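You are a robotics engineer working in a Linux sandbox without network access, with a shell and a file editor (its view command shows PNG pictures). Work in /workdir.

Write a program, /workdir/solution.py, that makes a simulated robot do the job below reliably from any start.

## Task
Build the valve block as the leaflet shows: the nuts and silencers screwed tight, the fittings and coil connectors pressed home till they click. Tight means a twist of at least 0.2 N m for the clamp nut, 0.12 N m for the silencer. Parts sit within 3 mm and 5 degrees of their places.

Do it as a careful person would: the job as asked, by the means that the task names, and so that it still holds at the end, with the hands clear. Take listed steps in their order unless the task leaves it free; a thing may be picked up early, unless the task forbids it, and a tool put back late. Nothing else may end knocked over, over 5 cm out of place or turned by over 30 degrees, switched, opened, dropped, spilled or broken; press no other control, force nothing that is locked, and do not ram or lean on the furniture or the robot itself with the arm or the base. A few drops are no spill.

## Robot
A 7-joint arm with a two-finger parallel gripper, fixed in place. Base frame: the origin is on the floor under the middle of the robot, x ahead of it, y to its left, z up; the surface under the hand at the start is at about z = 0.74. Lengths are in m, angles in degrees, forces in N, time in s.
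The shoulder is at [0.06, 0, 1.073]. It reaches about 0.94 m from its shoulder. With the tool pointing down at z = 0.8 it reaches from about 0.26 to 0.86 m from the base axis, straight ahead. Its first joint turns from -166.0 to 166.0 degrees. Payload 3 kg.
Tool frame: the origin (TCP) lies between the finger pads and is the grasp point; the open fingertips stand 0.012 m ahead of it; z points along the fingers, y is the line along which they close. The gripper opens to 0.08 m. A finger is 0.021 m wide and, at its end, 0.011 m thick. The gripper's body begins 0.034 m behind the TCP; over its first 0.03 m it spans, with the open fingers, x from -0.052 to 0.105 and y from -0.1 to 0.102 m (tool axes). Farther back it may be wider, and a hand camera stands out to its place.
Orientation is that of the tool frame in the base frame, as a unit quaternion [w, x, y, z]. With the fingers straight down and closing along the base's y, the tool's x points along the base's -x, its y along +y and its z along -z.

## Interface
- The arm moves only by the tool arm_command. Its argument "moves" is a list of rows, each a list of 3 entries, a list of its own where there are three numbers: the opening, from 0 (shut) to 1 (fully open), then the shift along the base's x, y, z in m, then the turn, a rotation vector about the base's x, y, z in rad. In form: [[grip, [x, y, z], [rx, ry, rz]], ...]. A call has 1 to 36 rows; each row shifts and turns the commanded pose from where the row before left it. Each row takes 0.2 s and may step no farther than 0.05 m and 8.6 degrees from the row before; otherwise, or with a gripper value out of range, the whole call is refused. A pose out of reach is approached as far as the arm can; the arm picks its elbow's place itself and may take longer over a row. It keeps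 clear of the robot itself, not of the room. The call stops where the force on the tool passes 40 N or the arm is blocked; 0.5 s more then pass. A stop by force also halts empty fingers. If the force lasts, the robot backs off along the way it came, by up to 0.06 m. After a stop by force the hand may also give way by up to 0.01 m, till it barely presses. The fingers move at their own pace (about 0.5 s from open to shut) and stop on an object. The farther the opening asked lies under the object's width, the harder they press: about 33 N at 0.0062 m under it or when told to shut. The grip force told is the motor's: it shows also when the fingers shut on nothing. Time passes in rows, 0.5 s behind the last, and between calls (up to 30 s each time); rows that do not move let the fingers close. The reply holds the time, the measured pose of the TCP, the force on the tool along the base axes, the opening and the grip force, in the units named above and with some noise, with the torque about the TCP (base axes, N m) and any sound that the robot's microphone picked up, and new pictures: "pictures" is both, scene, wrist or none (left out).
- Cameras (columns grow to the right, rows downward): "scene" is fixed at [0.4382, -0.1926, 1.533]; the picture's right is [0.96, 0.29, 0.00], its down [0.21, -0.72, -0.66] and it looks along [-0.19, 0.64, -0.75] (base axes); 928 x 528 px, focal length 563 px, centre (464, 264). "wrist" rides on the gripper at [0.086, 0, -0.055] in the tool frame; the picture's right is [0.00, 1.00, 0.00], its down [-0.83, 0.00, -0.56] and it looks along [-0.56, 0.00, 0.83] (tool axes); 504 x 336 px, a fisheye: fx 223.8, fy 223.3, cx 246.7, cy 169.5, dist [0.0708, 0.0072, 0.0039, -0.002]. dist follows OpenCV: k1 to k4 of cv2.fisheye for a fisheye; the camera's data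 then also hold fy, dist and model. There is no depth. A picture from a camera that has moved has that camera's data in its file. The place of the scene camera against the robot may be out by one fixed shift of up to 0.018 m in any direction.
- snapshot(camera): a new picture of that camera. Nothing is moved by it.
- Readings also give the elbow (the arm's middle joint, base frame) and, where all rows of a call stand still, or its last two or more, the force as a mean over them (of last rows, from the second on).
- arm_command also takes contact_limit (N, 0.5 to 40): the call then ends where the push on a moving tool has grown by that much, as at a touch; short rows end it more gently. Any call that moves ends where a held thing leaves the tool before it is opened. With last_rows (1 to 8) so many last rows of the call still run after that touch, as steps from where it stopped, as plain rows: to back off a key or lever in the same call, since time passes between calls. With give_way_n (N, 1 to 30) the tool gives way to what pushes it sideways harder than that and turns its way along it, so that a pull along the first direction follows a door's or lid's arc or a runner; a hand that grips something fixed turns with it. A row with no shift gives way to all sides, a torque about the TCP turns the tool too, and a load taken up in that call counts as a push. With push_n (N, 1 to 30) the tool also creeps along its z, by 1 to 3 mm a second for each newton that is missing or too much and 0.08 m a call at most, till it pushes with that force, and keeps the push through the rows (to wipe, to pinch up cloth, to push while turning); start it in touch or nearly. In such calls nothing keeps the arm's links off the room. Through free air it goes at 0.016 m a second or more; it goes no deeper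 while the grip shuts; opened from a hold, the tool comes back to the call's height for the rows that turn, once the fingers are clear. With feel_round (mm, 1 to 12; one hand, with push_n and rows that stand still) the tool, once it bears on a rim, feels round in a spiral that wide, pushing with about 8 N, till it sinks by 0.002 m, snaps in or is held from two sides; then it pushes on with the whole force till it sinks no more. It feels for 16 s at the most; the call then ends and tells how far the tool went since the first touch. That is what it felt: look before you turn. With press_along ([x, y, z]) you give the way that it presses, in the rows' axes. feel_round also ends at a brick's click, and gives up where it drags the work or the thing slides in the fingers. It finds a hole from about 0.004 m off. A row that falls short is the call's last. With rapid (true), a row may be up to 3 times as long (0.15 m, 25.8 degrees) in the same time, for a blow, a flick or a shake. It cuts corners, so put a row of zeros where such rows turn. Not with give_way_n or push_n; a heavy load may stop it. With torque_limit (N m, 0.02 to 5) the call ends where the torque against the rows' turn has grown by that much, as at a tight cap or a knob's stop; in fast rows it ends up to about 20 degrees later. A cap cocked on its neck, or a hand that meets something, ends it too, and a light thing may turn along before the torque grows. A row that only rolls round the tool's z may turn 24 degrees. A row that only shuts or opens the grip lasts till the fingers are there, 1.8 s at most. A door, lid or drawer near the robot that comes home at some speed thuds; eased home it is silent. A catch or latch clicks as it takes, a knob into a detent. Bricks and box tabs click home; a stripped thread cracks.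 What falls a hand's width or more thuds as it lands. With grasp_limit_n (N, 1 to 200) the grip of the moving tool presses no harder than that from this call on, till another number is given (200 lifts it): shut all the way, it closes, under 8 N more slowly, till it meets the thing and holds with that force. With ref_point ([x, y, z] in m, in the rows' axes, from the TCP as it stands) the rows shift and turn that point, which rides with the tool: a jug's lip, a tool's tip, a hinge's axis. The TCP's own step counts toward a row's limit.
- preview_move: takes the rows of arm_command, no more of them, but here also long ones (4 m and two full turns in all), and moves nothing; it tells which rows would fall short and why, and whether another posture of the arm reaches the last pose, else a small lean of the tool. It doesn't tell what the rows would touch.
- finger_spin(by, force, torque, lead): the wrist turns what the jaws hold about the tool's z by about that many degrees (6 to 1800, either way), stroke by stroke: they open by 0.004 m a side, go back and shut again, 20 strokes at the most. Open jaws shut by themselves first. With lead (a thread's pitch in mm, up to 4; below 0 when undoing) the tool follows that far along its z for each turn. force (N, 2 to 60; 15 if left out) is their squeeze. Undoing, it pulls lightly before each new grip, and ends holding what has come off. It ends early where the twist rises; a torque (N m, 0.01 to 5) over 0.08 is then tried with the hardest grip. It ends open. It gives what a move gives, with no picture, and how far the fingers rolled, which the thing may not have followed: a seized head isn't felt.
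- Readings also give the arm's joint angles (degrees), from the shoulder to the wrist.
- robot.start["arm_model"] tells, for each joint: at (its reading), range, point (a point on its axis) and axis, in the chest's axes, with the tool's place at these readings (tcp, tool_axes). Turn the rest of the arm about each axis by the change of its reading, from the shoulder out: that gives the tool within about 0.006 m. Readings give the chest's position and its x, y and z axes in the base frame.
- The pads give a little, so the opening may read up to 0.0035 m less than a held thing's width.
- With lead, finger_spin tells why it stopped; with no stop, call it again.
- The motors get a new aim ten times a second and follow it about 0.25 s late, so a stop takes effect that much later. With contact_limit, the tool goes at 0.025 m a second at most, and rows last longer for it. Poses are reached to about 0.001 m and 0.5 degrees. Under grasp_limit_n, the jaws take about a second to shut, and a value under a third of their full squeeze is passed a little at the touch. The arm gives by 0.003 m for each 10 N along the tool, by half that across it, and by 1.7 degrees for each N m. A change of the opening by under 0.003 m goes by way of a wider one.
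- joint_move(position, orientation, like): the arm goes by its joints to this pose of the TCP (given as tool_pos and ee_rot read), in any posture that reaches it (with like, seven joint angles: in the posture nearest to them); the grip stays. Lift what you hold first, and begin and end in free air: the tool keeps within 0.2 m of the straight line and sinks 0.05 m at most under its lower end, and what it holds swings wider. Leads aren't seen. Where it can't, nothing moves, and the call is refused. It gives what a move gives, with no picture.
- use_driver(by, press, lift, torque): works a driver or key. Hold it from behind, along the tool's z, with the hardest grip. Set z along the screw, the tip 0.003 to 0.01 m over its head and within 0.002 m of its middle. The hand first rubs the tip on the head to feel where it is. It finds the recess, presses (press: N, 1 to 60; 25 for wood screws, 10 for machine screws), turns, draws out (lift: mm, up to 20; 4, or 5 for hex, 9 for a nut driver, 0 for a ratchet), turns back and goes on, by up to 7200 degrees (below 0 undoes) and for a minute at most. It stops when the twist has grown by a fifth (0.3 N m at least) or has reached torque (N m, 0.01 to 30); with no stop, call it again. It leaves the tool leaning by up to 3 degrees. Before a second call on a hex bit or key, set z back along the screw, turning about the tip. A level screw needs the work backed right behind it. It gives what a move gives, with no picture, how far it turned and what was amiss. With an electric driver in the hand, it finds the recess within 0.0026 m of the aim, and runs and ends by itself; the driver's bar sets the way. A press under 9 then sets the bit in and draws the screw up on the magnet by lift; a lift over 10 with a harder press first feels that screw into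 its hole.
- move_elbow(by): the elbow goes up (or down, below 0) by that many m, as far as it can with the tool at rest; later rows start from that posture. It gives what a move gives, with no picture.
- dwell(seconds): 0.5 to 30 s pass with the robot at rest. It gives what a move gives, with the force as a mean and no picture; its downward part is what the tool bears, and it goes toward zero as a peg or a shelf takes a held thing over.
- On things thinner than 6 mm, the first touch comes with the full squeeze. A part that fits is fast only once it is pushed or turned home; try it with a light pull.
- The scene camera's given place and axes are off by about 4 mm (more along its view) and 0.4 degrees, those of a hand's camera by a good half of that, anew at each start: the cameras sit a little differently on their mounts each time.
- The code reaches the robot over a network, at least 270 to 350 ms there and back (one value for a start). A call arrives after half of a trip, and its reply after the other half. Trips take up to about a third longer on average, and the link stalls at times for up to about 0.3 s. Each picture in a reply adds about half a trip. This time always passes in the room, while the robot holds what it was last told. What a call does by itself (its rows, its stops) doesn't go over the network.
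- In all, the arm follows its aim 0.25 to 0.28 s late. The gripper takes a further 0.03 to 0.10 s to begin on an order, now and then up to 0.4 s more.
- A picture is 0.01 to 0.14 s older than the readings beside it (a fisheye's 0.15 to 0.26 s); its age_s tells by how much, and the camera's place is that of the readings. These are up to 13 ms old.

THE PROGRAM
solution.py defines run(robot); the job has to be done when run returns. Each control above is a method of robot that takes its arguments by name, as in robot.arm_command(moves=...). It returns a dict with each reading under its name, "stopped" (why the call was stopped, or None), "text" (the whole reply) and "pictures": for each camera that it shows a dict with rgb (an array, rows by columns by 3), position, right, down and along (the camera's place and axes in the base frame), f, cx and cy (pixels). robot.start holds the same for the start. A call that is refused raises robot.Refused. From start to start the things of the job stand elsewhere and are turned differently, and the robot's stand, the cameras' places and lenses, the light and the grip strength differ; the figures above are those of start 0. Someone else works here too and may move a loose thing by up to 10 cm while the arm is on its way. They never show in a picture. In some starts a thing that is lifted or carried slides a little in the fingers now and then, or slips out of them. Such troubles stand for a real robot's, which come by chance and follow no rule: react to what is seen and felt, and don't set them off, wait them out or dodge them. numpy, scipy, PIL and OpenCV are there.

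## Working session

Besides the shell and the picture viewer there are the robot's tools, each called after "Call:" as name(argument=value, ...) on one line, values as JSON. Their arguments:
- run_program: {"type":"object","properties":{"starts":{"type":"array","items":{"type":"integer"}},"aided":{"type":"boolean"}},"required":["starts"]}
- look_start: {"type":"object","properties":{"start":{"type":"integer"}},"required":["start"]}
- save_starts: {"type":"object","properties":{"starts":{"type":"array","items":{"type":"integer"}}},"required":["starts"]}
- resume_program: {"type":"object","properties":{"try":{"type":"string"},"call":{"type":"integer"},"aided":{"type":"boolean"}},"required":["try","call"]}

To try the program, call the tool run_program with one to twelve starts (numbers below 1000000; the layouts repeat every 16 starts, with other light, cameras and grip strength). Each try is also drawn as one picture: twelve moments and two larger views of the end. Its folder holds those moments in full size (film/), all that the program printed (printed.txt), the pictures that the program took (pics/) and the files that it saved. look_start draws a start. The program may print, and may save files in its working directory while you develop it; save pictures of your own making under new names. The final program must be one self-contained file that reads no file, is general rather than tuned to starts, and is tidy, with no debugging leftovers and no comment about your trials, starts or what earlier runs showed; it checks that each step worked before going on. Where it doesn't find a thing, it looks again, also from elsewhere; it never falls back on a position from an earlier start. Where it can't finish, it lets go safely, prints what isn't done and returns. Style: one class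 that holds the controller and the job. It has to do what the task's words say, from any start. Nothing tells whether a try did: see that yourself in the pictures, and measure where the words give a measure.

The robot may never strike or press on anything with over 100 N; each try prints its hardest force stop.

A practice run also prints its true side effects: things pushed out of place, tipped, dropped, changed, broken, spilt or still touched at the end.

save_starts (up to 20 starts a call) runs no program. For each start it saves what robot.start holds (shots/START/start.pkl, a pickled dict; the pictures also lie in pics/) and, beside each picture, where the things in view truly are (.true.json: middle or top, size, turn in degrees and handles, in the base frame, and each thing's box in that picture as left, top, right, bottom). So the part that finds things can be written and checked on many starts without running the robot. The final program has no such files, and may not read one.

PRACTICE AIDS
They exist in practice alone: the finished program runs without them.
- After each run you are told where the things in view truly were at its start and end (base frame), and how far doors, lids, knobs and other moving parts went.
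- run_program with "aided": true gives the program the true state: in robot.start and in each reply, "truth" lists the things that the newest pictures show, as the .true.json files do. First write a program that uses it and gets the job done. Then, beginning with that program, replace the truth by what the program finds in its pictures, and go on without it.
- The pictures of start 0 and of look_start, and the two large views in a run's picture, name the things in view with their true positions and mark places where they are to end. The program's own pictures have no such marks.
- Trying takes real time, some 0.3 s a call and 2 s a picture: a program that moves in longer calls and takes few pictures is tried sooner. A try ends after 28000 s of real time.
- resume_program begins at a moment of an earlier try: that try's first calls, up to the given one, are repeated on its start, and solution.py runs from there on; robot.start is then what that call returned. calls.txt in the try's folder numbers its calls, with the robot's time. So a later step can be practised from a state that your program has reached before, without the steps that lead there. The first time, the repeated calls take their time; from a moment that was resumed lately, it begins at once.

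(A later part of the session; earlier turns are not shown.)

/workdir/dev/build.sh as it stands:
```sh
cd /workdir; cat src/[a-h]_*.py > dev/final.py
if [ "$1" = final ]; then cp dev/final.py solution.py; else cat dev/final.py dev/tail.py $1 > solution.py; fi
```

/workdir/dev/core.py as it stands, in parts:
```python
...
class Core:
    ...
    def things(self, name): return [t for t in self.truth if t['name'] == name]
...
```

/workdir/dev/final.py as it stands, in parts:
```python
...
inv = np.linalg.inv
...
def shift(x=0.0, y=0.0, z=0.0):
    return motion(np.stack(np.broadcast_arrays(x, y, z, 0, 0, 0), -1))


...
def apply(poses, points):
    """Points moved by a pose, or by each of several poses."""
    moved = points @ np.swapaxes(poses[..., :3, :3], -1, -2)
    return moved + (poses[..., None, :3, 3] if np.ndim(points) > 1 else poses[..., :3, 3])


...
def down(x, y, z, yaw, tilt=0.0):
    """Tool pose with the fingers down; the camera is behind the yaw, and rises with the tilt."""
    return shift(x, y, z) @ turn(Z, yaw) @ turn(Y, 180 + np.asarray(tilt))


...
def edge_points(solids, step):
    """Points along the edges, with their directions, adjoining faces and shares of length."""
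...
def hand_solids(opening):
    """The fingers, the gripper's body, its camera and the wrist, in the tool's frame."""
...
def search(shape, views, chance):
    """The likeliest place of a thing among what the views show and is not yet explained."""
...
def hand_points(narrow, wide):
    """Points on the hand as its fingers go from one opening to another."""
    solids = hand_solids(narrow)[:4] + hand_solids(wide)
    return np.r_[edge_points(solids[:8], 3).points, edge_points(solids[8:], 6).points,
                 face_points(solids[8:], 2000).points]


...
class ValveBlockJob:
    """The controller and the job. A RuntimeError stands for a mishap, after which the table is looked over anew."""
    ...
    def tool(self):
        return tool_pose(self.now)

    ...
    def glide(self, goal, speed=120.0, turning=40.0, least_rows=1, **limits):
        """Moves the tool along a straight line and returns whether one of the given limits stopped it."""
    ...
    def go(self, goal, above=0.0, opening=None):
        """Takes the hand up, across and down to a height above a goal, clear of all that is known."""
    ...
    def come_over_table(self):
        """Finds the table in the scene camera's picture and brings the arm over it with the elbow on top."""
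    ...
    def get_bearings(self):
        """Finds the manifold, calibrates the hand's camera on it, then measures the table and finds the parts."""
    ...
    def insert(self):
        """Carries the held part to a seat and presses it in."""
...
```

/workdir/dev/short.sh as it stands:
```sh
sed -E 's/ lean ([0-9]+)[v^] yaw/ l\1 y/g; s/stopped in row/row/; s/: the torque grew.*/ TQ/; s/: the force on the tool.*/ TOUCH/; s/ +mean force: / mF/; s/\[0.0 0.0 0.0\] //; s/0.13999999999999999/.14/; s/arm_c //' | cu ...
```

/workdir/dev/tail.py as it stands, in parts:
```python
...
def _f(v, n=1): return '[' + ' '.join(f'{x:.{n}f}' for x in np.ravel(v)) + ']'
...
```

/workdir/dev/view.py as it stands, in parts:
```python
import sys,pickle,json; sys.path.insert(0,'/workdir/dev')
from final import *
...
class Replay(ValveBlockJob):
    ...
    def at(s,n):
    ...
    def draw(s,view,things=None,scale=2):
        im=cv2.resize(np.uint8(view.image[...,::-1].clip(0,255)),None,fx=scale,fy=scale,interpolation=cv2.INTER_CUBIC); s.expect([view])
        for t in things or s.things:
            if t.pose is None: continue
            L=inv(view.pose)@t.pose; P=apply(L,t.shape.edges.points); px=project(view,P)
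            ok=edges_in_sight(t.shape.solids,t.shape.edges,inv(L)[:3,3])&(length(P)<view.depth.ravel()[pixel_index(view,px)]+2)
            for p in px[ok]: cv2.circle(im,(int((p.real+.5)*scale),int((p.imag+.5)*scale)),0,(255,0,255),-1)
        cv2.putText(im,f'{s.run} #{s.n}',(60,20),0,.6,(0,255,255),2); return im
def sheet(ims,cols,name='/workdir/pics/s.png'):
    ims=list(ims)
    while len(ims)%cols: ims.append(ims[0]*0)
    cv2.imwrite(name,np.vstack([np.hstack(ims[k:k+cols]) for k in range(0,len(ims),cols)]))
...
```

View /workdir/pics/s.png

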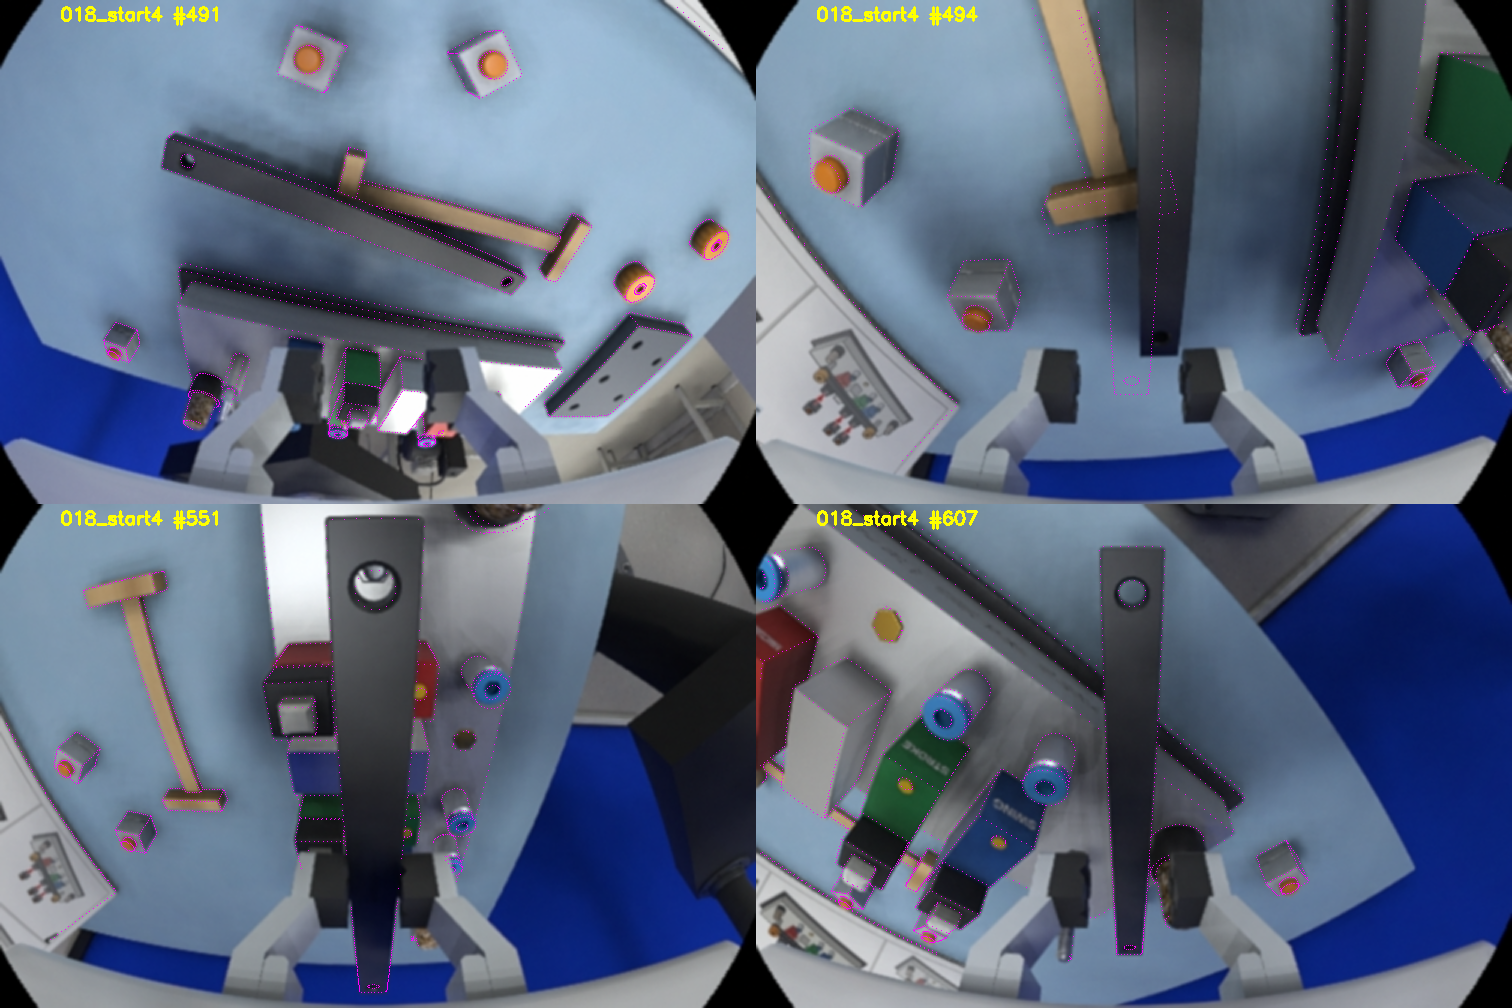

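```bash
cd /workdir; grep -B9 'MISHAP the hand met' runs/018_start4/log.txt | grep -E 'TOUCH|touch|tool chang|>pick' | sh dev/short.sh 150; cat > /tmp/a.py <<'EOF'
import sys; sys.path.insert(0,'/workdir/dev')
from view import *
j=Replay('018_start4'); v=j.at(607)
t=j.tool.copy(); t[2,3]=52.8
pts=apply(t,hand_points(25,25))
for th in j.things:
    if th.pose is None: continue
    p=apply(inv(th.pose),pts)
    d=np.array([(p@b.planes[:,:3].T+b.planes[:,3]).max(1) for b in th.shape.solids]).min(0)
    if d.min()<8: print(th.name,d.min().round(1),hand_points(25,25)[d.argmin()].round(1))
j.things.append(Record(name='hand',shape=Record(solids=hand_solids(25)[:4],edges=edge_points(hand_solids(25)[:4],1)),pose=j.tool,seat=None,kind=None))
im=j.draw(v,scale=4)[800:1340,600:1450]
v=j.at(494); j.things[-1]=Record(name='hand',shape=Record(solids=hand_solids(32)[:4],edges=edge_points(hand_solids(32)[:4],1)),pose=j.tool,seat=None,kind=None)
sheet([im,j.draw(v,scale=4)[800:1340,600:1450]],2)
EOF
export OMP_NUM_THREADS=1; python3 /tmp/a.py
```

```text
 >pick plan clamp bar cost 11.5 seats True w16/25 at [-88.1 -35.6 47.7] l0 y -227.3
  #609 1010s 5x [0.0 0.0 -24.0] r0 g25 conta=4.0 -> [-88.1 -34.8 52.8] l0 y -227.2 F[-0.1 0.5 1.4] Tz0.00 w25.1 g0 STOP row 5 TOUCH
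 >pick plan clamp bar cost 11.5 seats True w16/25 at [-88.1 -35.4 47.9] l0 y -227.3
  #634 1059s 5x [0.0 0.0 -24.0] r0 g25 conta=4.0 -> [-88.1 -35.0 53.0] l0 y -227.2 F[-2.0 -0.4 1.4] Tz0.00 w24.8 g0 STOP row 5 TOUCH
 >pick plan clamp bar cost 11.5 seats True w16/25 at [-88.0 -35.5 47.9] l0 y -227.3
  #659 1105s 5x [0.0 0.0 -24.0] r0 g25 conta=4.0 -> [-87.6 -35.1 53.0] l0 y -227.5 F[-0.3 -0.6 1.0] Tz0.00 w24.8 g0 STOP row 5 TOUCH
 >pick plan clamp bar cost 11.5 seats True w16/25 at [-88.1 -35.7 48.3] l0 y -227.3
  #684 1153s 5x [0.0 0.0 -24.0] r0 g25 conta=4.0 -> [-87.9 -35.8 53.0] l0 y -227.4 F[-0.1 -0.6 2.4] Tz0.00 w25.1 g0 STOP row 5 TOUCH
 >pick plan clamp bar cost 11.5 seats True w16/25 at [-88.1 -35.7 47.7] l0 y -227.4
  #719 1226s 5x [0.0 0.0 -24.0] r0 g25 conta=4.0 -> [-88.4 -34.7 52.8] l0 y -227.4 F[-1.2 0.1 2.2] Tz-0.04 w24.8 g0 STOP row 5 TOUCH
 >pick plan clamp bar cost 11.5 seats True w16/25 at [-88.3 -35.6 47.9] l0 y -227.3
  #744 1278s 5x [0.0 0.0 -24.0] r0 g25 conta=4.0 -> [-88.3 -36.1 52.9] l0 y -227.5 F[0.0 -0.2 1.5] Tz0.01 w24.7 g0 STOP row 5 TOUCH
 >pick plan clamp bar cost 11.5 seats True w16/25 at [-88.1 -35.9 47.8] l0 y -227.3
  #769 1325s 5x [0.0 0.0 -24.0] r0 g25 conta=4.0 -> [-88.1 -36.4 53.0] l0 y -227.5 F[-0.4 -0.8 1.3] Tz0.03 w25.1 g0 STOP row 5 TOUCH
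 >pick plan clamp bar cost 11.5 seats True w16/25 at [-88.1 -35.9 48.2] l0 y -227.3
  #794 1372s 5x [0.0 0.0 -24.0] r0 g25 conta=4.0 -> [-88.2 -34.8 52.9] l0 y -227.5 F[0.3 0.4 1.3] Tz-0.04 w24.7 g0 STOP row 5 TOUCH
clamp bar 4.0 [10.5 12.5  7.9]
blue valve 4.1 [  0. -28.  -7.]
silencer 4.3 [-10.5  19.4  12. ]
fitting 3.6 [ 10.5 -24.5   7.9]
```

View /workdir/pics/s.png

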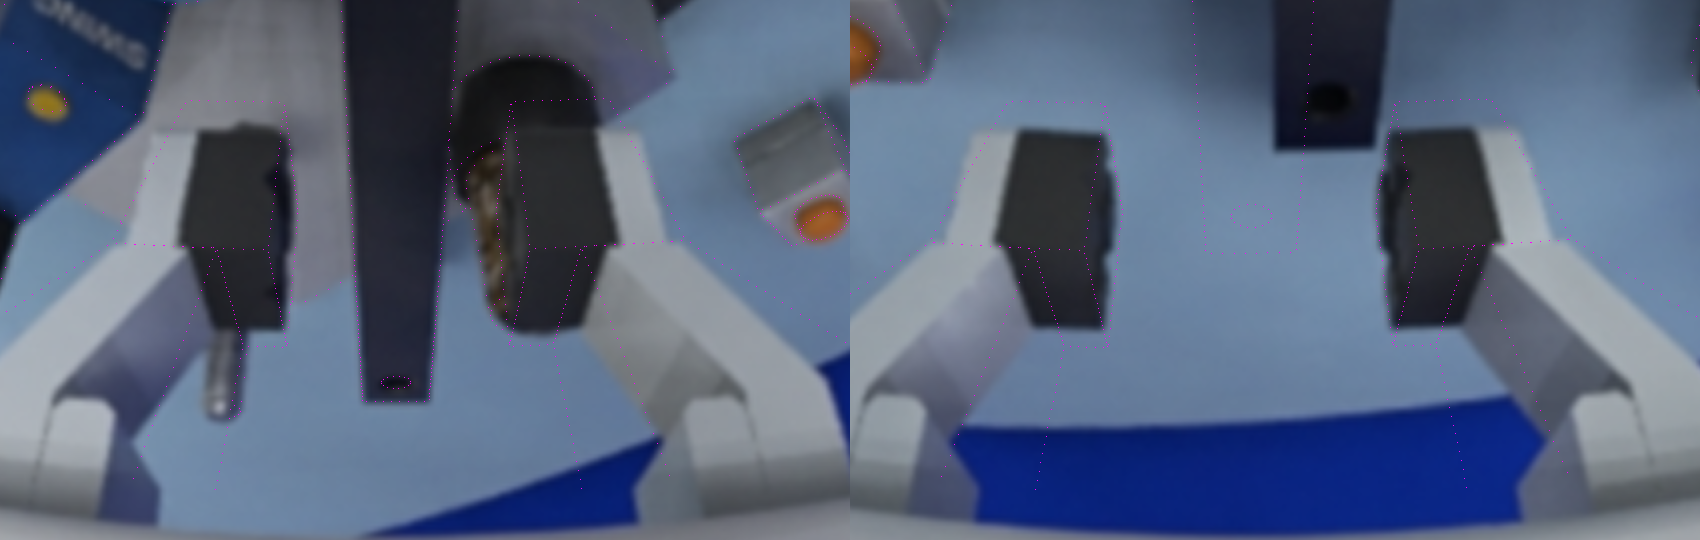

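```bash
cd /workdir; cat > dev/e5.py <<'EOF'
def run(robot):
    global _job
    s = _job = ValveBlockJob(robot)
    s.come_over_table(); s.get_bearings()
    def probe(tag, opening, x, y, top=96, low=45):
        goal = s.manifold.pose @ down(-96, 10, top, 90) @ shift(-x, -y, 0)
        s.opening = opening
        s.glide(goal, 60)
        hit = s.glide(shift(z=low - top) @ goal, 18, contact_limit=2)
        rel = apply(inv(s.tool), apply(s.manifold.pose, np.array([-96, 10, 80.2])))
        print(tag, 'hit' if hit else 'free', _f(rel), f'outer {abs(rel[1]) - 2.9 - opening / 2:.1f} side {abs(rel[0]) - 2.9:.1f}', _f(np.array(s.now['force']) @ s.tool[:3, :3]))
        s.glide(goal, 60)
    s.go(s.manifold.pose @ down(-96, 10, 100, 90), 0, 10)
    sign = np.sign((inv(s.tool) @ s.manifold.pose)[1, 0])
    for d in 7, 11, 13, 15, 17, 19, 21, 24, 27, 30: probe('out', 10, 0, sign * (5 + d + 2.9))
    for e, y in (9, 6), (11.5, 6), (14, 6), (11.5, 18), (14, 18), (17, 18), (35, 12): probe('side', 10, -(e + 2.9), sign * (5 + y))
    for g in 0.5, 2, 3.5: probe('in', 25, 0, sign * (12.5 - 2.9 - g), low=65)
EOF
sh dev/build.sh dev/e5.py
```

```text
(no output)
```

Call:
run_program(starts=[2])

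```text
start 2: the program ran to its end; ended at 191 s after 88 calls; force stops 2, the hardest at 40 N; side effects: none; picture: runs/019_start2/film.png
truly, at the start (base frame, m): solenoid valve middle [0.255, 0.483, 0.763], turned -141.0 degrees; solenoid valve middle [0.255, 0.649, 0.763], turned -40.0 degrees; blanking block middle [0.195, 0.421, 0.753], turned 15.0 degrees; solenoid valve middle [0.355, 0.522, 0.763], turned -69.0 degrees; clamp bar middle [0.426, 0.382, 0.757], turned 145.0 degrees; clamp nut middle [0.611, 0.093, 0.748], turned 28.0 degrees; clamp nut middle [0.35, 0.124, 0.748], turned -99.0 degrees; silencer middle [0.596, 0.327, 0.763], turned 80.0 degrees; silencer middle [0.564, 0.267, 0.763], turned 131.0 degrees; push-in fitting middle [0.64, 0.203, 0.756], turned -110.0 degrees; push-in fitting middle [0.481, 0.456, 0.756], turned -131.0 degrees; push-in fitting middle [0.594, 0.243, 0.756], turned -153.0 degrees; coil connector middle [0.499, 0.404, 0.753], turned 71.0 degrees; coil connector middle [0.224, 0.534, 0.753], turned -142.0 degrees; coil connector middle [0.441, 0.497, 0.753], turned 11.0 degrees; valve manifold middle [0.336, 0.286, 0.78], turned -45.0 degrees
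truly, at the end (base frame, m): solenoid valve middle [0.255, 0.483, 0.763], turned -141.0 degrees; solenoid valve middle [0.255, 0.649, 0.763], turned -40.0 degrees; blanking block middle [0.195, 0.421, 0.753], turned 15.0 degrees; solenoid valve middle [0.355, 0.522, 0.763], turned -69.0 degrees; clamp bar middle [0.426, 0.382, 0.757], turned 145.0 degrees; clamp nut middle [0.611, 0.093, 0.748], turned 28.0 degrees; clamp nut middle [0.35, 0.124, 0.748], turned -99.0 degrees; silencer middle [0.596, 0.327, 0.763], turned 80.0 degrees; silencer middle [0.564, 0.267, 0.763], turned 131.0 degrees; push-in fitting middle [0.64, 0.203, 0.756], turned -110.0 degrees; push-in fitting middle [0.481, 0.456, 0.756], turned -131.0 degrees; push-in fitting middle [0.594, 0.243, 0.756], turned -153.0 degrees; coil connector middle [0.499, 0.404, 0.753], turned 71.0 degrees; coil connector middle [0.224, 0.534, 0.753], turned -142.0 degrees; coil connector middle [0.441, 0.497, 0.753], turned 11.0 degrees; valve manifold middle [0.336, 0.286, 0.78], turned -45.0 degrees
out hit [0.6 -15.4 13.1] outer 7.5 side -2.3 [-1.3 -0.4 -0.4]
out hit [0.7 -19.2 12.2] outer 11.3 side -2.2 [0.5 0.1 0.4]
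out hit [0.2 -20.8 -3.1] outer 12.9 side -2.7 [0.4 0.3 0.2]
out hit [0.4 -22.7 -3.3] outer 14.8 side -2.5 [0.5 0.1 -1.7]
out hit [0.4 -24.5 -3.2] outer 16.6 side -2.5 [0.7 0.0 -0.0]
out hit [0.1 -26.9 -3.1] outer 19.0 side -2.8 [-0.9 -0.1 -0.2]
out hit [1.5 -29.5 -3.6] outer 21.6 side -1.4 [-0.7 0.4 -0.9]
out hit [0.6 -32.5 -26.8] outer 24.6 side -2.3 [0.6 0.5 0.5]
out hit [-0.1 -34.5 -32.4] outer 26.6 side -2.8 [-0.4 -0.4 -0.1]
out hit [0.5 -38.1 -31.5] outer 30.2 side -2.4 [0.1 -0.4 -0.3]
side hit [-11.6 -12.0 12.8] outer 4.1 side 8.7 [0.7 -0.3 -0.7]
side hit [-13.8 -10.6 -3.2] outer 2.7 side 10.9 [-1.0 0.4 0.6]
side hit [-16.2 -11.3 -11.1] outer 3.4 side 13.3 [0.2 0.8 -0.4]
side hit [-14.5 -23.5 -3.9] outer 15.6 side 11.6 [2.6 0.1 -4.1]
side hit [-17.0 -23.8 -27.0] outer 15.9 side 14.1 [0.6 -0.2 -0.0]
side hit [-19.7 -22.2 -33.3] outer 14.3 side 16.8 [-0.1 0.4 0.5]
side free [-37.6 -17.8 -35.1] outer 9.9 side 34.7 [-0.4 0.1 -0.4]
in hit [0.8 -8.6 -10.9] outer -6.8 side -2.1 [0.6 0.3 -0.0]
in hit [0.9 -6.9 -11.2] outer -8.5 side -2.0 [0.4 -0.7 -0.6]
in free [1.0 -5.2 -15.2] outer -10.2 side -1.9 [0.3 0.1 -0.2]
```

```bash
cd /workdir; grep STOP runs/019_start2/log.txt | sh dev/short.sh 220 | grep -v 'TOUCH$'; grep -c . runs/019_start2/log.txt; grep -E '^ *#' runs/019_start2/log.txt | sed -n 50,62p | sh dev/short.sh; grep -h -E 'heard' runs/018_start*/log.txt | sed 's/.*heard/heard/' | sort | uniq -c
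```

```text
135
#51 122s 15x [0.0 0.0 -51.0] r0 g10 conta=2 -> [-128.4 10.6 53.3] l0 y -269.9 F[-0.8 -0.1 -0.5] Tz0.01 w10.2 g0 STOP row 15 TOUCH
#52 124s 4x [0.0 0.0 42.7] r0 g10  -> [-127.8 9.7 95.9] l0 y -269.9 F[-1.1 0.5 -1.3] Tz-0.04 w10.2 g0  
#53 125s 1x [-2.1 2.1 0.0] r0 g10  -> [-130.7 10.2 95.7] l0 y -269.9 F[0.0 0.0 0.6] Tz-0.02 w10.2 g0  
#54 129s 15x [0.0 0.0 -51.0] r0 g10 conta=2 -> [-130.4 10.0 47.7] l0 y 90.0 F[0.5 0.0 0.1] Tz0.00 w10.2 g0 STOP row 15 TOUCH
#55 130s 5x [0.0 0.0 48.3] r0 g10  -> [-130.7 8.7 95.9] l0 y -269.9 F[0.7 -0.3 0.2] Tz0.00 w10.2 g0  
#56 132s 1x [-2.1 2.1 0.0] r0 g10  -> [-133.9 10.1 96.8] l0 y -269.9 F[0.2 -0.4 0.1] Tz0.03 w10.2 g0  
#57 136s 15x [0.0 0.0 -51.0] r0 g10 conta=2 -> [-133.9 10.5 48.6] l0 y -269.9 F[0.2 -0.4 0.3] Tz-0.01 w10.2 g0 STOP row 15 TOUCH
#58 137s 4x [0.0 0.0 47.4] r0 g10  -> [-133.5 10.1 95.8] l0 y -269.9 F[0.1 -0.4 -0.6] Tz0.02 w10.2 g0  
#59 138s 3x [10.6 -27.4 -0.0] r0 g10  -> [-107.6 -1.3 96.6] l0 y -269.9 F[-1.0 -0.2 -0.3] Tz0.02 w10.2 g0  
#60 140s 15x [0.0 0.0 -51.0] r0 g10 conta=2 -> [-108.1 -1.6 93.0] l0 y -269.9 F[-0.3 -0.7 0.7] Tz-0.04 w10.2 g0 STOP row 3 TOUCH
#61 141s 1x [0.0 0.0 3.0] r0 g10  -> [-106.9 -2.2 95.9] l0 y -269.9 F[0.2 0.2 0.2] Tz0.02 w10.2 g0  
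#62 142s 1x [-1.8 -1.8 -0.0] r0 g10  -> [-107.0 -3.7 95.9] l0 y -269.9 F[0.0 -0.4 -0.4] Tz0.03 w10.2 g0  
#63 144s 15x [0.0 0.0 -51.0] r0 g10 conta=2 -> [-106.6 -3.8 77.0] l0 y -269.9 F[0.4 1.0 -0.6] Tz-0.01 w10.2 g0 STOP row 8 TOUCH
      2 heard: pop
     14 heard: snap
```

```bash
cd /workdir; awk '/^>screw seat nut/{c++} c==1' runs/018_start0/log.txt | grep -v dwell | grep -v '>twist' | grep -E 'push_|twist|5x r1|x r[0-9]{1,2} g0' | grep -v ' 1x \[0.0 0.0 0.0\] r0' | sh dev/short.sh 130 | awk 'NR<34 || (NR>400 && NR<412)'; grep -E -A12 '>press_home' runs/018_start2/log.txt | grep -E 'push_|TOUCH|tool chang|<press|conta' | sh dev/short.sh 150 | sed -n '9,200p' | grep -E 'push_|<press'
```

```text
 #684 1198s 15x r240 g0 push_=3 torqu=.14 -> [-95.6 10.4 84.2] l0 y 41.4 F[4.1 -2.3 3.6] Tz-0.02 w26.9 g33  
 #688 1208s 15x r240 g0 push_=3 torqu=.14 -> [-95.5 10.3 83.6] l0 y 42.4 F[5.0 -1.8 3.7] Tz0.02 w27.0 g33  
 #692 1218s 15x r240 g0 push_=3 torqu=.14 -> [-95.8 10.8 84.7] l0 y 41.8 F[4.4 -1.1 2.6] Tz-0.02 w27.2 g33  
 #696 1228s 15x r240 g0 push_=3 torqu=.14 -> [-95.7 11.2 85.1] l0 y 41.7 F[8.1 -2.4 3.7] Tz-0.03 w27.2 g33  
 #700 1238s 15x r240 g0 push_=3 torqu=.14 -> [-95.7 11.5 83.5] l0 y 41.7 F[8.3 -1.9 4.2] Tz0.03 w26.9 g33  
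 #704 1248s 15x r240 g0 push_=3 torqu=.14 -> [-95.4 11.7 84.2] l0 y 41.8 F[6.3 -2.7 4.0] Tz0.03 w26.7 g33  
 #708 1258s 15x r240 g0 push_=3 torqu=.14 -> [-94.9 12.2 83.5] l0 y 41.5 F[8.7 1.8 2.5] Tz-0.05 w27.2 g33  
 #712 1268s 15x r240 g0 push_=3 torqu=.14 -> [-95.0 12.1 83.5] l0 y 42.3 F[10.1 -0.4 3.4] Tz0.01 w26.8 g33  
 #716 1278s 15x r240 g0 push_=3 torqu=.14 -> [-95.5 11.9 83.7] l0 y 42.0 F[11.1 -0.9 3.5] Tz0.06 w26.7 g34  
 #720 1286s 15x r240 g0 push_=3 torqu=.14 -> [-96.4 9.8 83.2] l0 y -84.7 F[0.0 0.8 1.0] Tz0.10 w26.3 g33 STOP row 2 TQ
 <twist 0.012 cpu 0.0
 #726 1294s 15x r233 g0 push_=3 torqu=.14 -> [-96.5 10.0 83.3] l0 y -93.5 F[0.4 -0.9 0.3] Tz-0.02 w26.3 g34 STOP row 2 TQ
 <twist 0.012 cpu 0.0
 #732 1302s 15x r225 g0 push_=3 torqu=.14 -> [-96.5 10.0 83.3] l0 y -94.9 F[-0.8 0.2 1.5] Tz0.14 w26.3 g33 STOP row 2 TQ
 <twist -0.026 cpu 0.0
 #738 1310s 14x r223 g0 push_=3 torqu=.14 -> [-96.6 10.1 83.3] l0 y -97.2 F[0.2 0.6 0.4] Tz-0.01 w26.3 g33 STOP row 2 TQ
 <twist -0.016 cpu 0.0
 #744 1318s 14x r221 g0 push_=3 torqu=.14 -> [-96.5 10.2 83.3] l0 y -99.1 F[-0.5 0.2 -0.1] Tz-0.14 w26.3 g33 STOP row 2 TQ
 <twist -0.072 cpu 0.0
 #750 1326s 14x r219 g0 push_=3 torqu=.14 -> [-96.6 10.2 83.2] l0 y -101.9 F[0.3 1.0 -0.3] Tz-0.13 w26.3 g33 STOP row 2 TQ
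 <twist -0.058 cpu 0.0
 #756 1334s 14x r216 g0 push_=3 torqu=.14 -> [-96.6 10.2 83.2] l0 y -104.6 F[0.2 -0.6 0.0] Tz-0.22 w26.3 g33 STOP row 2 TQ
 <twist 0.042 cpu 0.0
 #762 1341s 14x r214 g0 push_=3 torqu=.14 -> [-96.6 10.3 83.2] l0 y -105.5 F[-2.0 -0.8 1.9] Tz-0.25 w26.3 g33 STOP row 2 TQ
 <twist -0.016 cpu 0.0
 #768 1349s 14x r213 g0 push_=3 torqu=.14 -> [-96.6 10.2 83.2] l0 y -106.3 F[-0.4 -0.5 1.1] Tz-0.29 w26.3 g33 STOP row 2 TQ
 <twist -0.152 cpu 0.0
 #774 1357s 14x r212 g0 push_=3 torqu=.14 -> [-96.6 10.5 83.2] l0 y -107.4 F[-0.6 0.6 -0.3] Tz0.10 w26.3 g33 STOP row 2 TQ
 <twist 0.106 cpu 0.0
 <twist 0.098 cpu 0.0
 <twist 0.078 cpu 0.0
 <twist -0.158 cpu 0.0
 #798 1391s 11x r174 g0 push_=3 torqu=.14 -> [-96.9 10.8 83.1] l0 y -146.4 F[1.1 1.9 0.0] Tz-0.02 w26.2 g32 STOP row 2 TQ
 <twist 0.112 cpu 0.0
 <twist 0.074 cpu 0.0
 <twist -0.130 cpu 0.0
 #2082 3126s 11x r173 g0 push_=3 torqu=.14 -> [-96.2 11.0 85.1] l0 y -148.3 F[-0.2 0.6 0.3] Tz0.17 w26.3 g33 STOP row 2 TQ
 <twist -0.052 cpu 0.0
 #2088 3133s 11x r170 g0 push_=3 torqu=.14 -> [-95.9 11.2 85.0] l0 y -149.8 F[0.0 0.1 -1.0] Tz0.17 w26.3 g33 STOP row 2 TQ
 <twist 0.036 cpu 0.0
 #2094 3141s 11x r168 g0 push_=3 torqu=.14 -> [-95.9 11.3 85.0] l0 y -150.2 F[1.2 0.4 0.4] Tz-0.21 w26.3 g33 STOP row 2 TQ
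 <twist -0.008 cpu 0.0
 #2100 3149s 11x r168 g0 push_=3 torqu=.14 -> [-95.9 11.2 84.8] l0 y -150.5 F[-0.5 0.2 0.3] Tz0.19 w26.3 g33 STOP row 2 TQ
 <twist 0.128 cpu 0.0
   #255 415s 5x r0 g0 push_=10 -> [-54.3 -34.2 47.3] l0 y -225.0 F[-4.8 -0.3 9.7] Tz-0.02 w12.7 g42 mF[-2.63, 0.93, 5.48] | heard: snap
  <press_home True cpu 0.0
   #277 449s 5x r0 g0 push_=10 -> [54.6 -33.0 51.7] l0 y 90.0 F[-3.2 -2.8 0.6] Tz0.00 w12.6 g42 mF[-3.14, -2.6, 6.13]
   #278 452s 5x r0 g0 push_=10 feel_=3 -> [54.4 -34.0 47.0] l0 y 90.0 F[-0.9 -0.4 1.4] Tz-0.01 w12.6 g42 STOP row 5: it sank and bears again, or mF[-2
  #298 492s 5x r0 g0 push_=10 -> [54.3 -33.9 47.0] l0 y -269.9 F[-2.1 1.0 7.2] Tz-0.01 w12.6 g42 mF[-3.56, 1.19, 9.54]
 <press_home True cpu 0.0
   #320 525s 5x r0 g0 push_=10 -> [-17.7 -34.2 47.8] l1 y -225.2 F[-3.0 -2.2 10.5] Tz0.03 w13.0 g42 mF[-2.47, -1.38, 9.89]
  <press_home True cpu 0.0
   #342 559s 5x r0 g0 push_=12 -> [54.2 33.2 71.8] l0 y -179.6 F[-3.6 -1.7 10.7] Tz-0.03 w20.3 g42 mF[-2.6, -2.39, 10.03]
  <press_home True cpu 0.0
   #365 597s 5x r0 g0 push_=12 -> [-53.7 33.9 72.2] l1 y -179.4 F[-2.9 -3.2 10.0] Tz0.00 w20.6 g42 mF[-3.12, -3.79, 9.89]
  <press_home True cpu 0.0
   #387 631s 5x r0 g0 push_=12 -> [-15.1 33.7 74.5] l10 y -180.0 F[-3.0 -2.0 10.3] Tz0.01 w20.5 g42 mF[-2.13, -1.55, 7.79]
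  <press_home True cpu 0.0
   #428 696s 5x r0 g0 push_=12 -> [17.4 16.9 52.8] l0 y -180.2 F[-2.2 -5.1 11.2] Tz0.04 w55.2 g42 mF[-2.43, -5.29, 10.34]
  <press_home True cpu 0.0
   #480 789s 5x r0 g0 push_=10 -> [16.2 10.4 72.7] l0 y -179.9 F[-2.7 -1.3 7.8] Tz-0.13 w15.0 g42 mF[-1.7, -1.71, 7.99]
  <press_home True cpu 0.0
   #502 823s 5x r0 g0 push_=4 -> [-94.9 8.8 88.2] l0 y -209.9 F[-1.2 -0.3 3.3] Tz0.00 w27.0 g42 mF[-0.81, -0.56, 3.57]
  <press_home True cpu 0.0
   #2298 3153s 5x r0 g0 push_=4 -> [97.9 7.8 91.8] l11 y -225.1 F[-0.9 -3.5 3.7] Tz0.00 w26.7 g42 mF[-0.19, -3.26, 3.86]
  <press_home True cpu 0.0
   #4502 6003s 5x r0 g0 push_=10 -> [-54.3 33.1 90.0] l2 y -179.8 F[-1.2 -5.7 10.7] Tz-0.03 w21.3 g42 mF[-0.25, -2.8, 5.36] | heard: snap
  <press_home True cpu 0.0
   #4524 6036s 5x r0 g0 push_=10 -> [54.8 33.4 90.7] l1 y 89.9 F[-3.6 0.5 9.4] Tz-0.01 w21.0 g42 mF[-3.67, -0.88, 8.98]
  <press_home True cpu 0.0
   #4547 6071s 5x r0 g0 push_=10 -> [-18.4 32.8 90.6] l0 y -180.8 F[-1.1 -4.1 8.4] Tz-0.01 w21.1 g42 mF[-0.69, -2.52, 5.24] | heard: snap
  <press_home True cpu 0.0
```

```bash
cd /workdir; python3 - <<'EOF'
import re
for run in ('018_start0','018_start2'):
    out=[];on=False
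    for l in open(f'runs/{run}/log.txt'):
        if l.startswith('>screw seat nut'): on=True; out.append('\nNUT')
        if l.startswith('>move'): on=False
        if not on: continue
        m=re.search(r'Tz(\S+) w(\S+)',l)
        if not m: continue
        t=int(float(m[1])*100)
        if 'dwell' in l: out.append(str(t))
        elif 'torqu=' in l: out.append('Q')
        elif re.search(r' r([1-9]\d?) g0',l): out.append(f"|r{re.search(r' r(\d+) g0',l)[1]}w{m[2]}:{t}")
        elif ' g0 ' in l: out.append('GRIP')
    s=' '.join(out); s=re.sub(r'Q( -?\d+){5}','q',s); s=re.sub(r'(q )+',lambda m:f'q{len(m[0])//2} ',s); print(run,s[:3000])
EOF
```

```text
018_start0 
NUT GRIP GRIP GRIP GRIP GRIP Q GRIP GRIP GRIP Q GRIP GRIP GRIP Q GRIP GRIP GRIP Q GRIP GRIP GRIP Q GRIP GRIP GRIP Q GRIP GRIP GRIP Q GRIP GRIP GRIP Q GRIP GRIP GRIP Q GRIP GRIP GRIP q10 |r12w26.2:37 18 15 6 1 9 |r12w26.5:16 25 22 -1 -11 4 |r12w26.3:3 -17 -23 -22 3 -20 q8 |r12w26.7:16 11 10 2 1 8 |r12w26.3:6 -5 -22 -10 -15 -17 q5 |r12w26.6:26 7 15 5 -6 0 q8 |r12w26.6:36 9 1 18 8 -2 |r12w26.4:1 -5 -7 -3 -4 -2 q8 |r12w26.7:30 2 21 -9 21 14 |r12w26.6:8 -10 -1 -19 6 -20 q3 |r10w26.6:27 26 25 5 8 14 |r12w26.5:21 -2 3 -10 -11 -3 q9 |r12w26.8:32 11 9 2 0 4 |r4w26.8:25 22 8 8 4 -7 GRIP GRIP GRIP q1 |r12w26.9:32 8 4 -12 -12 -16 q1 |r12w26.8:26 10 3 -4 4 12 q10 |r12w26.8:25 17 9 4 3 9 |r12w26.4:9 5 1 -17 -6 -9 q4 |r12w26.9:26 12 5 19 9 15 |r12w26.5:2 1 -12 -12 -8 -10 q2 |r12w27.0:27 10 15 22 11 24 |r12w26.7:12 17 -8 -19 -9 6 q6 |r12w27.0:22 -4 -5 1 -3 -2 q5 |r12w26.7:33 13 -4 -1 4 -6 q2 |r12w26.7:25 13 4 1 1 9 |r4w26.7:20 16 -4 -3 5 3 GRIP GRIP GRIP q1 |r12w26.8:9 -2 5 16 -8 12 q1 |r12w26.6:30 5 11 8 3 4 |r12w26.4:4 -8 -17 -15 -7 -9 q8 |r12w26.8:24 9 -2 8 3 5 q8 |r12w26.8:32 9 18 2 5 4 |r12w26.5:15 1 -3 -6 -1 -12 q5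 |r12w26.8:25 22 0 -3 0 -1 q10 |r12w26.9:35 -3 21 22 -5 -3 |r12w26.5:3 -5 -10 -4 -10 -3 q4 |r12w27.1:25 3 9 14 13 -2 |r12w26.5:5 8 -4 -1 -7 -22 q7 |r12w26.5:25 15 14 0 3 6 |r6w26.5:20 7 8 13 -9 -6 GRIP GRIP GRIP q4 |r12w27.0:25 12 -9 22 -6 -9 q1 |r12w26.8:28 13 2 5 -2 2 q11 |r12w26.6:27 17 13 3 13 3 |r12w26.3:8 -3 -14 -17 -20 -11 q7 |r12w26.9:32 23 16 2 11 6 |r12w26.5:16 4 -13 -5 -19 -10 q3 |r12w26.7:26 24 11 17 2 -3 |r12w26.4:12 5 0 -19 3 -5 q3 |r12w26.8:28 22 21 15 15 0 |r12w26.2:11 -17 -2 -21 -18 -12 q5 |r12w27.1:30 15 3 -5 -3 2 q4 |r12w26.6:33 17 -1 2 18 1 |r8w26.6:24 12 -1 -6 -7 1 GRIP GRIP GRIP q3 |r11w26.7:35 23 7 6 -6 19 |r12w26.5:14 -7 -2 10 -1 -24 q2 |r12w26.8:24 16 4 4 5 8 |r12w26.3:-10 -7 -15 -18 -12 -13 q4 |r12w26.7:30 28 11 11 13 8 |r12w26.4:13 -1 -11 -7 -11 -15 q3 |r12w26.8:31 15 14 12 9 1 |r12w26.6:9 8 -4 -16 -15 -11 q3 |r12w26.7:21 2 15 -7 2 18 |r12w26.4:6 -1 -8 -3 -10 -18 q4 |r12w26.7:21 19 -5 -8 -3 -3 q4 |r12w26.8:35 24 4 9 -5 -3 |r12w26.5:-10 -15 -3 -7 -15 -2 q3 |r12w26.8:32 24 9 17 3 11 |r7w26.6:15 -2 -9 -3 -7 -14 GRIP GRIP GRIP q4 |r12w26.6:15 9 -6 -3 -8 -8 q7 |r12w27.0:34 11 5 8 8 -1 |r12w26.1:9 -3 -18 -9 -13 -18 q4 |r12w27.0:36 19 16 7 0 2 |r12w26.5:5 -9 -19 -11 -14 -18 q8 |r11w26.8:28 14 9 6 -1 5 |r12w26.7:11 0 -6 -19 -7 -12 q4 |r12w26.8:21 26 13 18 -20 -13 q12 |r12w26.8:31 23 7 13 3 16 |r12w26.6:-7 -3 -17 -4 -1 -10 q3 |r12w26.9:23 21 -1 3 -2 1 q15 |r12w26.8:20 3 13 2 1 -3 q3 GRIP GRIP GRIP q7 |r12w26.7:11 30 1 -7 -18 10 q12 |r12w26.7:34 14 7 2 1 4 |r12w26.0:14 -8 -19 -19 -12 -16 q5 |r12w26.8:28 23 9 13 7 6 |r12w26.3:8 0 -9 -16 -16 -7 q5 |r12w26.7:26 10 17 2 4 8 |r12w26.4:21 -5 -5 -1 -2 -13 q5 |r12w26.7:36 23 20 22 14 17 |r10w26.4:20 -11 0 -17 -7 -4 q5 |r12w26.7:18 25 20 -1 21 2 |r12w26.7:15 -4 -15 -9 -5 -22 q4 |r12w26.7:30 18 14 14 12 14 |r12w26.3:11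 -18 6 -18 -8 -1 q5 |r12w26.8:27 8 14 -2 2 9 |r6w26.8:23 3 3 -8 1 1 GRI
018_start2 
NUT GRIP GRIP GRIP GRIP GRIP Q GRIP GRIP GRIP Q GRIP GRIP GRIP Q GRIP GRIP GRIP Q GRIP GRIP GRIP Q GRIP GRIP GRIP Q GRIP GRIP GRIP Q GRIP GRIP GRIP Q GRIP GRIP GRIP q1 GRIP GRIP GRIP q30 |r12w26.6:54 12 4 -11 19 -2 q26 |r12w26.4:52 35 21 4 12 10 |r12w26.2:15 5 1 -6 -9 -12 q4 |r12w26.6:39 17 20 12 1 5 |r12w26.5:15 4 8 -21 -19 -18 q8 |r12w26.7:41 19 9 20 -12 -11 |r12w26.4:25 5 -28 -25 -14 -8 q7 |r12w26.9:51 12 22 8 -8 22 |r12w26.4:21 -5 -11 -19 -18 -32 q9 |r12w26.7:46 32 1 -6 18 15 |r12w26.4:9 11 7 -16 -21 -22 q10 |r12w26.6:48 27 8 22 1 12 GRIP GRIP GRIP q10 |r11w26.5:57 17 38 -3 22 -2 |r12w26.4:24 7 14 -14 -22 11 q8 |r12w26.7:50 31 5 21 16 14 |r12w26.2:22 3 -19 6 -2 -6 q7 |r12w26.6:50 31 27 11 17 17 |r8w26.3:30 11 6 -6 -10 -9 q10 |r12w26.8:56 40 21 2 11 17 |r11w26.6:27 20 24 -10 -2 -16 q5 |r12w26.5:54 1 24 10 -6 8 |r12w26.5:18 6 -11 -9 1 -2 q9 |r12w26.6:52 20 -6 -7 1 5 q16 |r12w26.9:53 15 -1 -10 -3 -5 q33 |r12w26.5:40 21 4 20 -3 18 GRIP GRIP GRIP q12 |r12w27.1:53 50 2 -20 31 -1 |r12w26.5:31 11 15 -31 -4 -31 q3 |r12w26.6:54 18 7 11 19 19 |r12w26.3:28 14 -3 1 -17 -10 q9 |r12w26.6:56 28 17 22 -6 9 |r12w26.1:32 15 2 -12 -17 -11 q8 |r12w26.6:55 43 36 28 7 -6 |r7w26.5:39 28 13 7 12 -13 |r12w26.1:27 19 2 28 -9 -8 |r12w26.7:32 21 0 8 21 4 |r12w26.5:26 10 -3 4 -32 -14 q5 |r12w26.3:39 4 -7 9 19 9 |r12w26.4:12 -1 -8 -11 -27 0 q6 |r12w26.6:42 35 2 7 4 8 |r12w26.3:16 -5 -11 -1 7 -5 q4 |r12w26.9:55 31 21 15 1 9 |r3w26.9:46 42 6 11 12 3 GRIP GRIP GRIP q4 |r12w26.5:63 42 35 24 25 25 GRIP GRIP 
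NUT GRIP GRIP GRIP GRIP Q GRIP GRIP GRIP Q GRIP GRIP GRIP Q GRIP GRIP GRIP Q GRIP GRIP GRIP Q GRIP GRIP GRIP Q GRIP GRIP GRIP Q GRIP GRIP GRIP Q GRIP GRIP GRIP q1 GRIP GRIP GRIP q30 |r12w26.5:13 25 8 9 -6 -13 q22 |r12w26.7:44 21 10 7 -2 9 |r12w26.2:25 4 -21 -15 -12 -15 q6 |r12w26.6:48 31 12 6 18 11 |r12w26.5:30 13 10 -7 -27 -6 q3 |r12w26.5:44 24 8 -3 9 4 |r12w26.3:23 3 -4 -9 -12 -25 q5 |r12w26.8:48 18 3 3 6 18 |r12w26.2:28 2 -2 -16 -14 -26 q5 |r12w26.6:30 3 11 -2 -3 12 q21 |r12w26.5:49 19 25 7 5 13 |r12w26.3:23 6 -16 -23 -17 -7 q4 GRIP GRIP GRIP q1 |r12w26.8:55 35 30 26 11 26 |r4w26.8:39 13 13 3 -9 -2 q16 |r10w26.6:34 22 26 13 22 8 |r11w26.7:23 8 -7 14 -4 3 q9 |r12w26.9:46 27 7 3 6 0 |r12w26.4:30 9 7 11 -13 -18 q7 |r12w26.7:52 42 8 27 9 7 |r10w26.5:24 17 5 -6 -1 -1 q12 |r12w26.7:42 21 18 -1 -3 19 |r12w26.4:24 4 -22 -7 -5 -20 q8 |r12w26.7:37 16 13 16 2 3 |r12w26.7:28 4 -2 -28 -28 -15 q9 |r12w26.7:49 9 9 18 3 3 |r12w26.7:28 2 -8 -24 -24 -2 q9 |r12w26.7:49 33 16 8 14 6 |r12w26.0:17 17 3 -15 -6 -12 GRIP GRIP GRIP q4 |r12w26.6:50 15 20 -8 5 -3 |r12w26.3:22 8 -7 -22 -8 -25 q5 |r12w26.7:53 19 5 4 -8 -7 q16 |r12w26.7:40 15 19 -6 10 6 |r12w26.4:28 18 -15 -9 -21 -12 q8 |r12w26.5:43 34 12 9 2 5 |r12w26.4:27 -1 1 -12 -5 -16 q5 |r12w26.8:53 17 19 17 4 0 |r12w26.4:8 0 -11 -2 -23 -10 q9 |r12w26.6:32 25 7 -8 9 18 |r12w26.3:26 0 -19 -16 -31 -28 q6 |r12w26.7:45 8 -1 11 22 14 |r12w26.3:9 2 -12 -5 -12 -23 q10 |r12w26.9:48 36 22 6 5 9 |r12w26.5:21 15 4 -11 -9 -15 GRIP GRIP GRIP q2 |r12w26.8:51
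```

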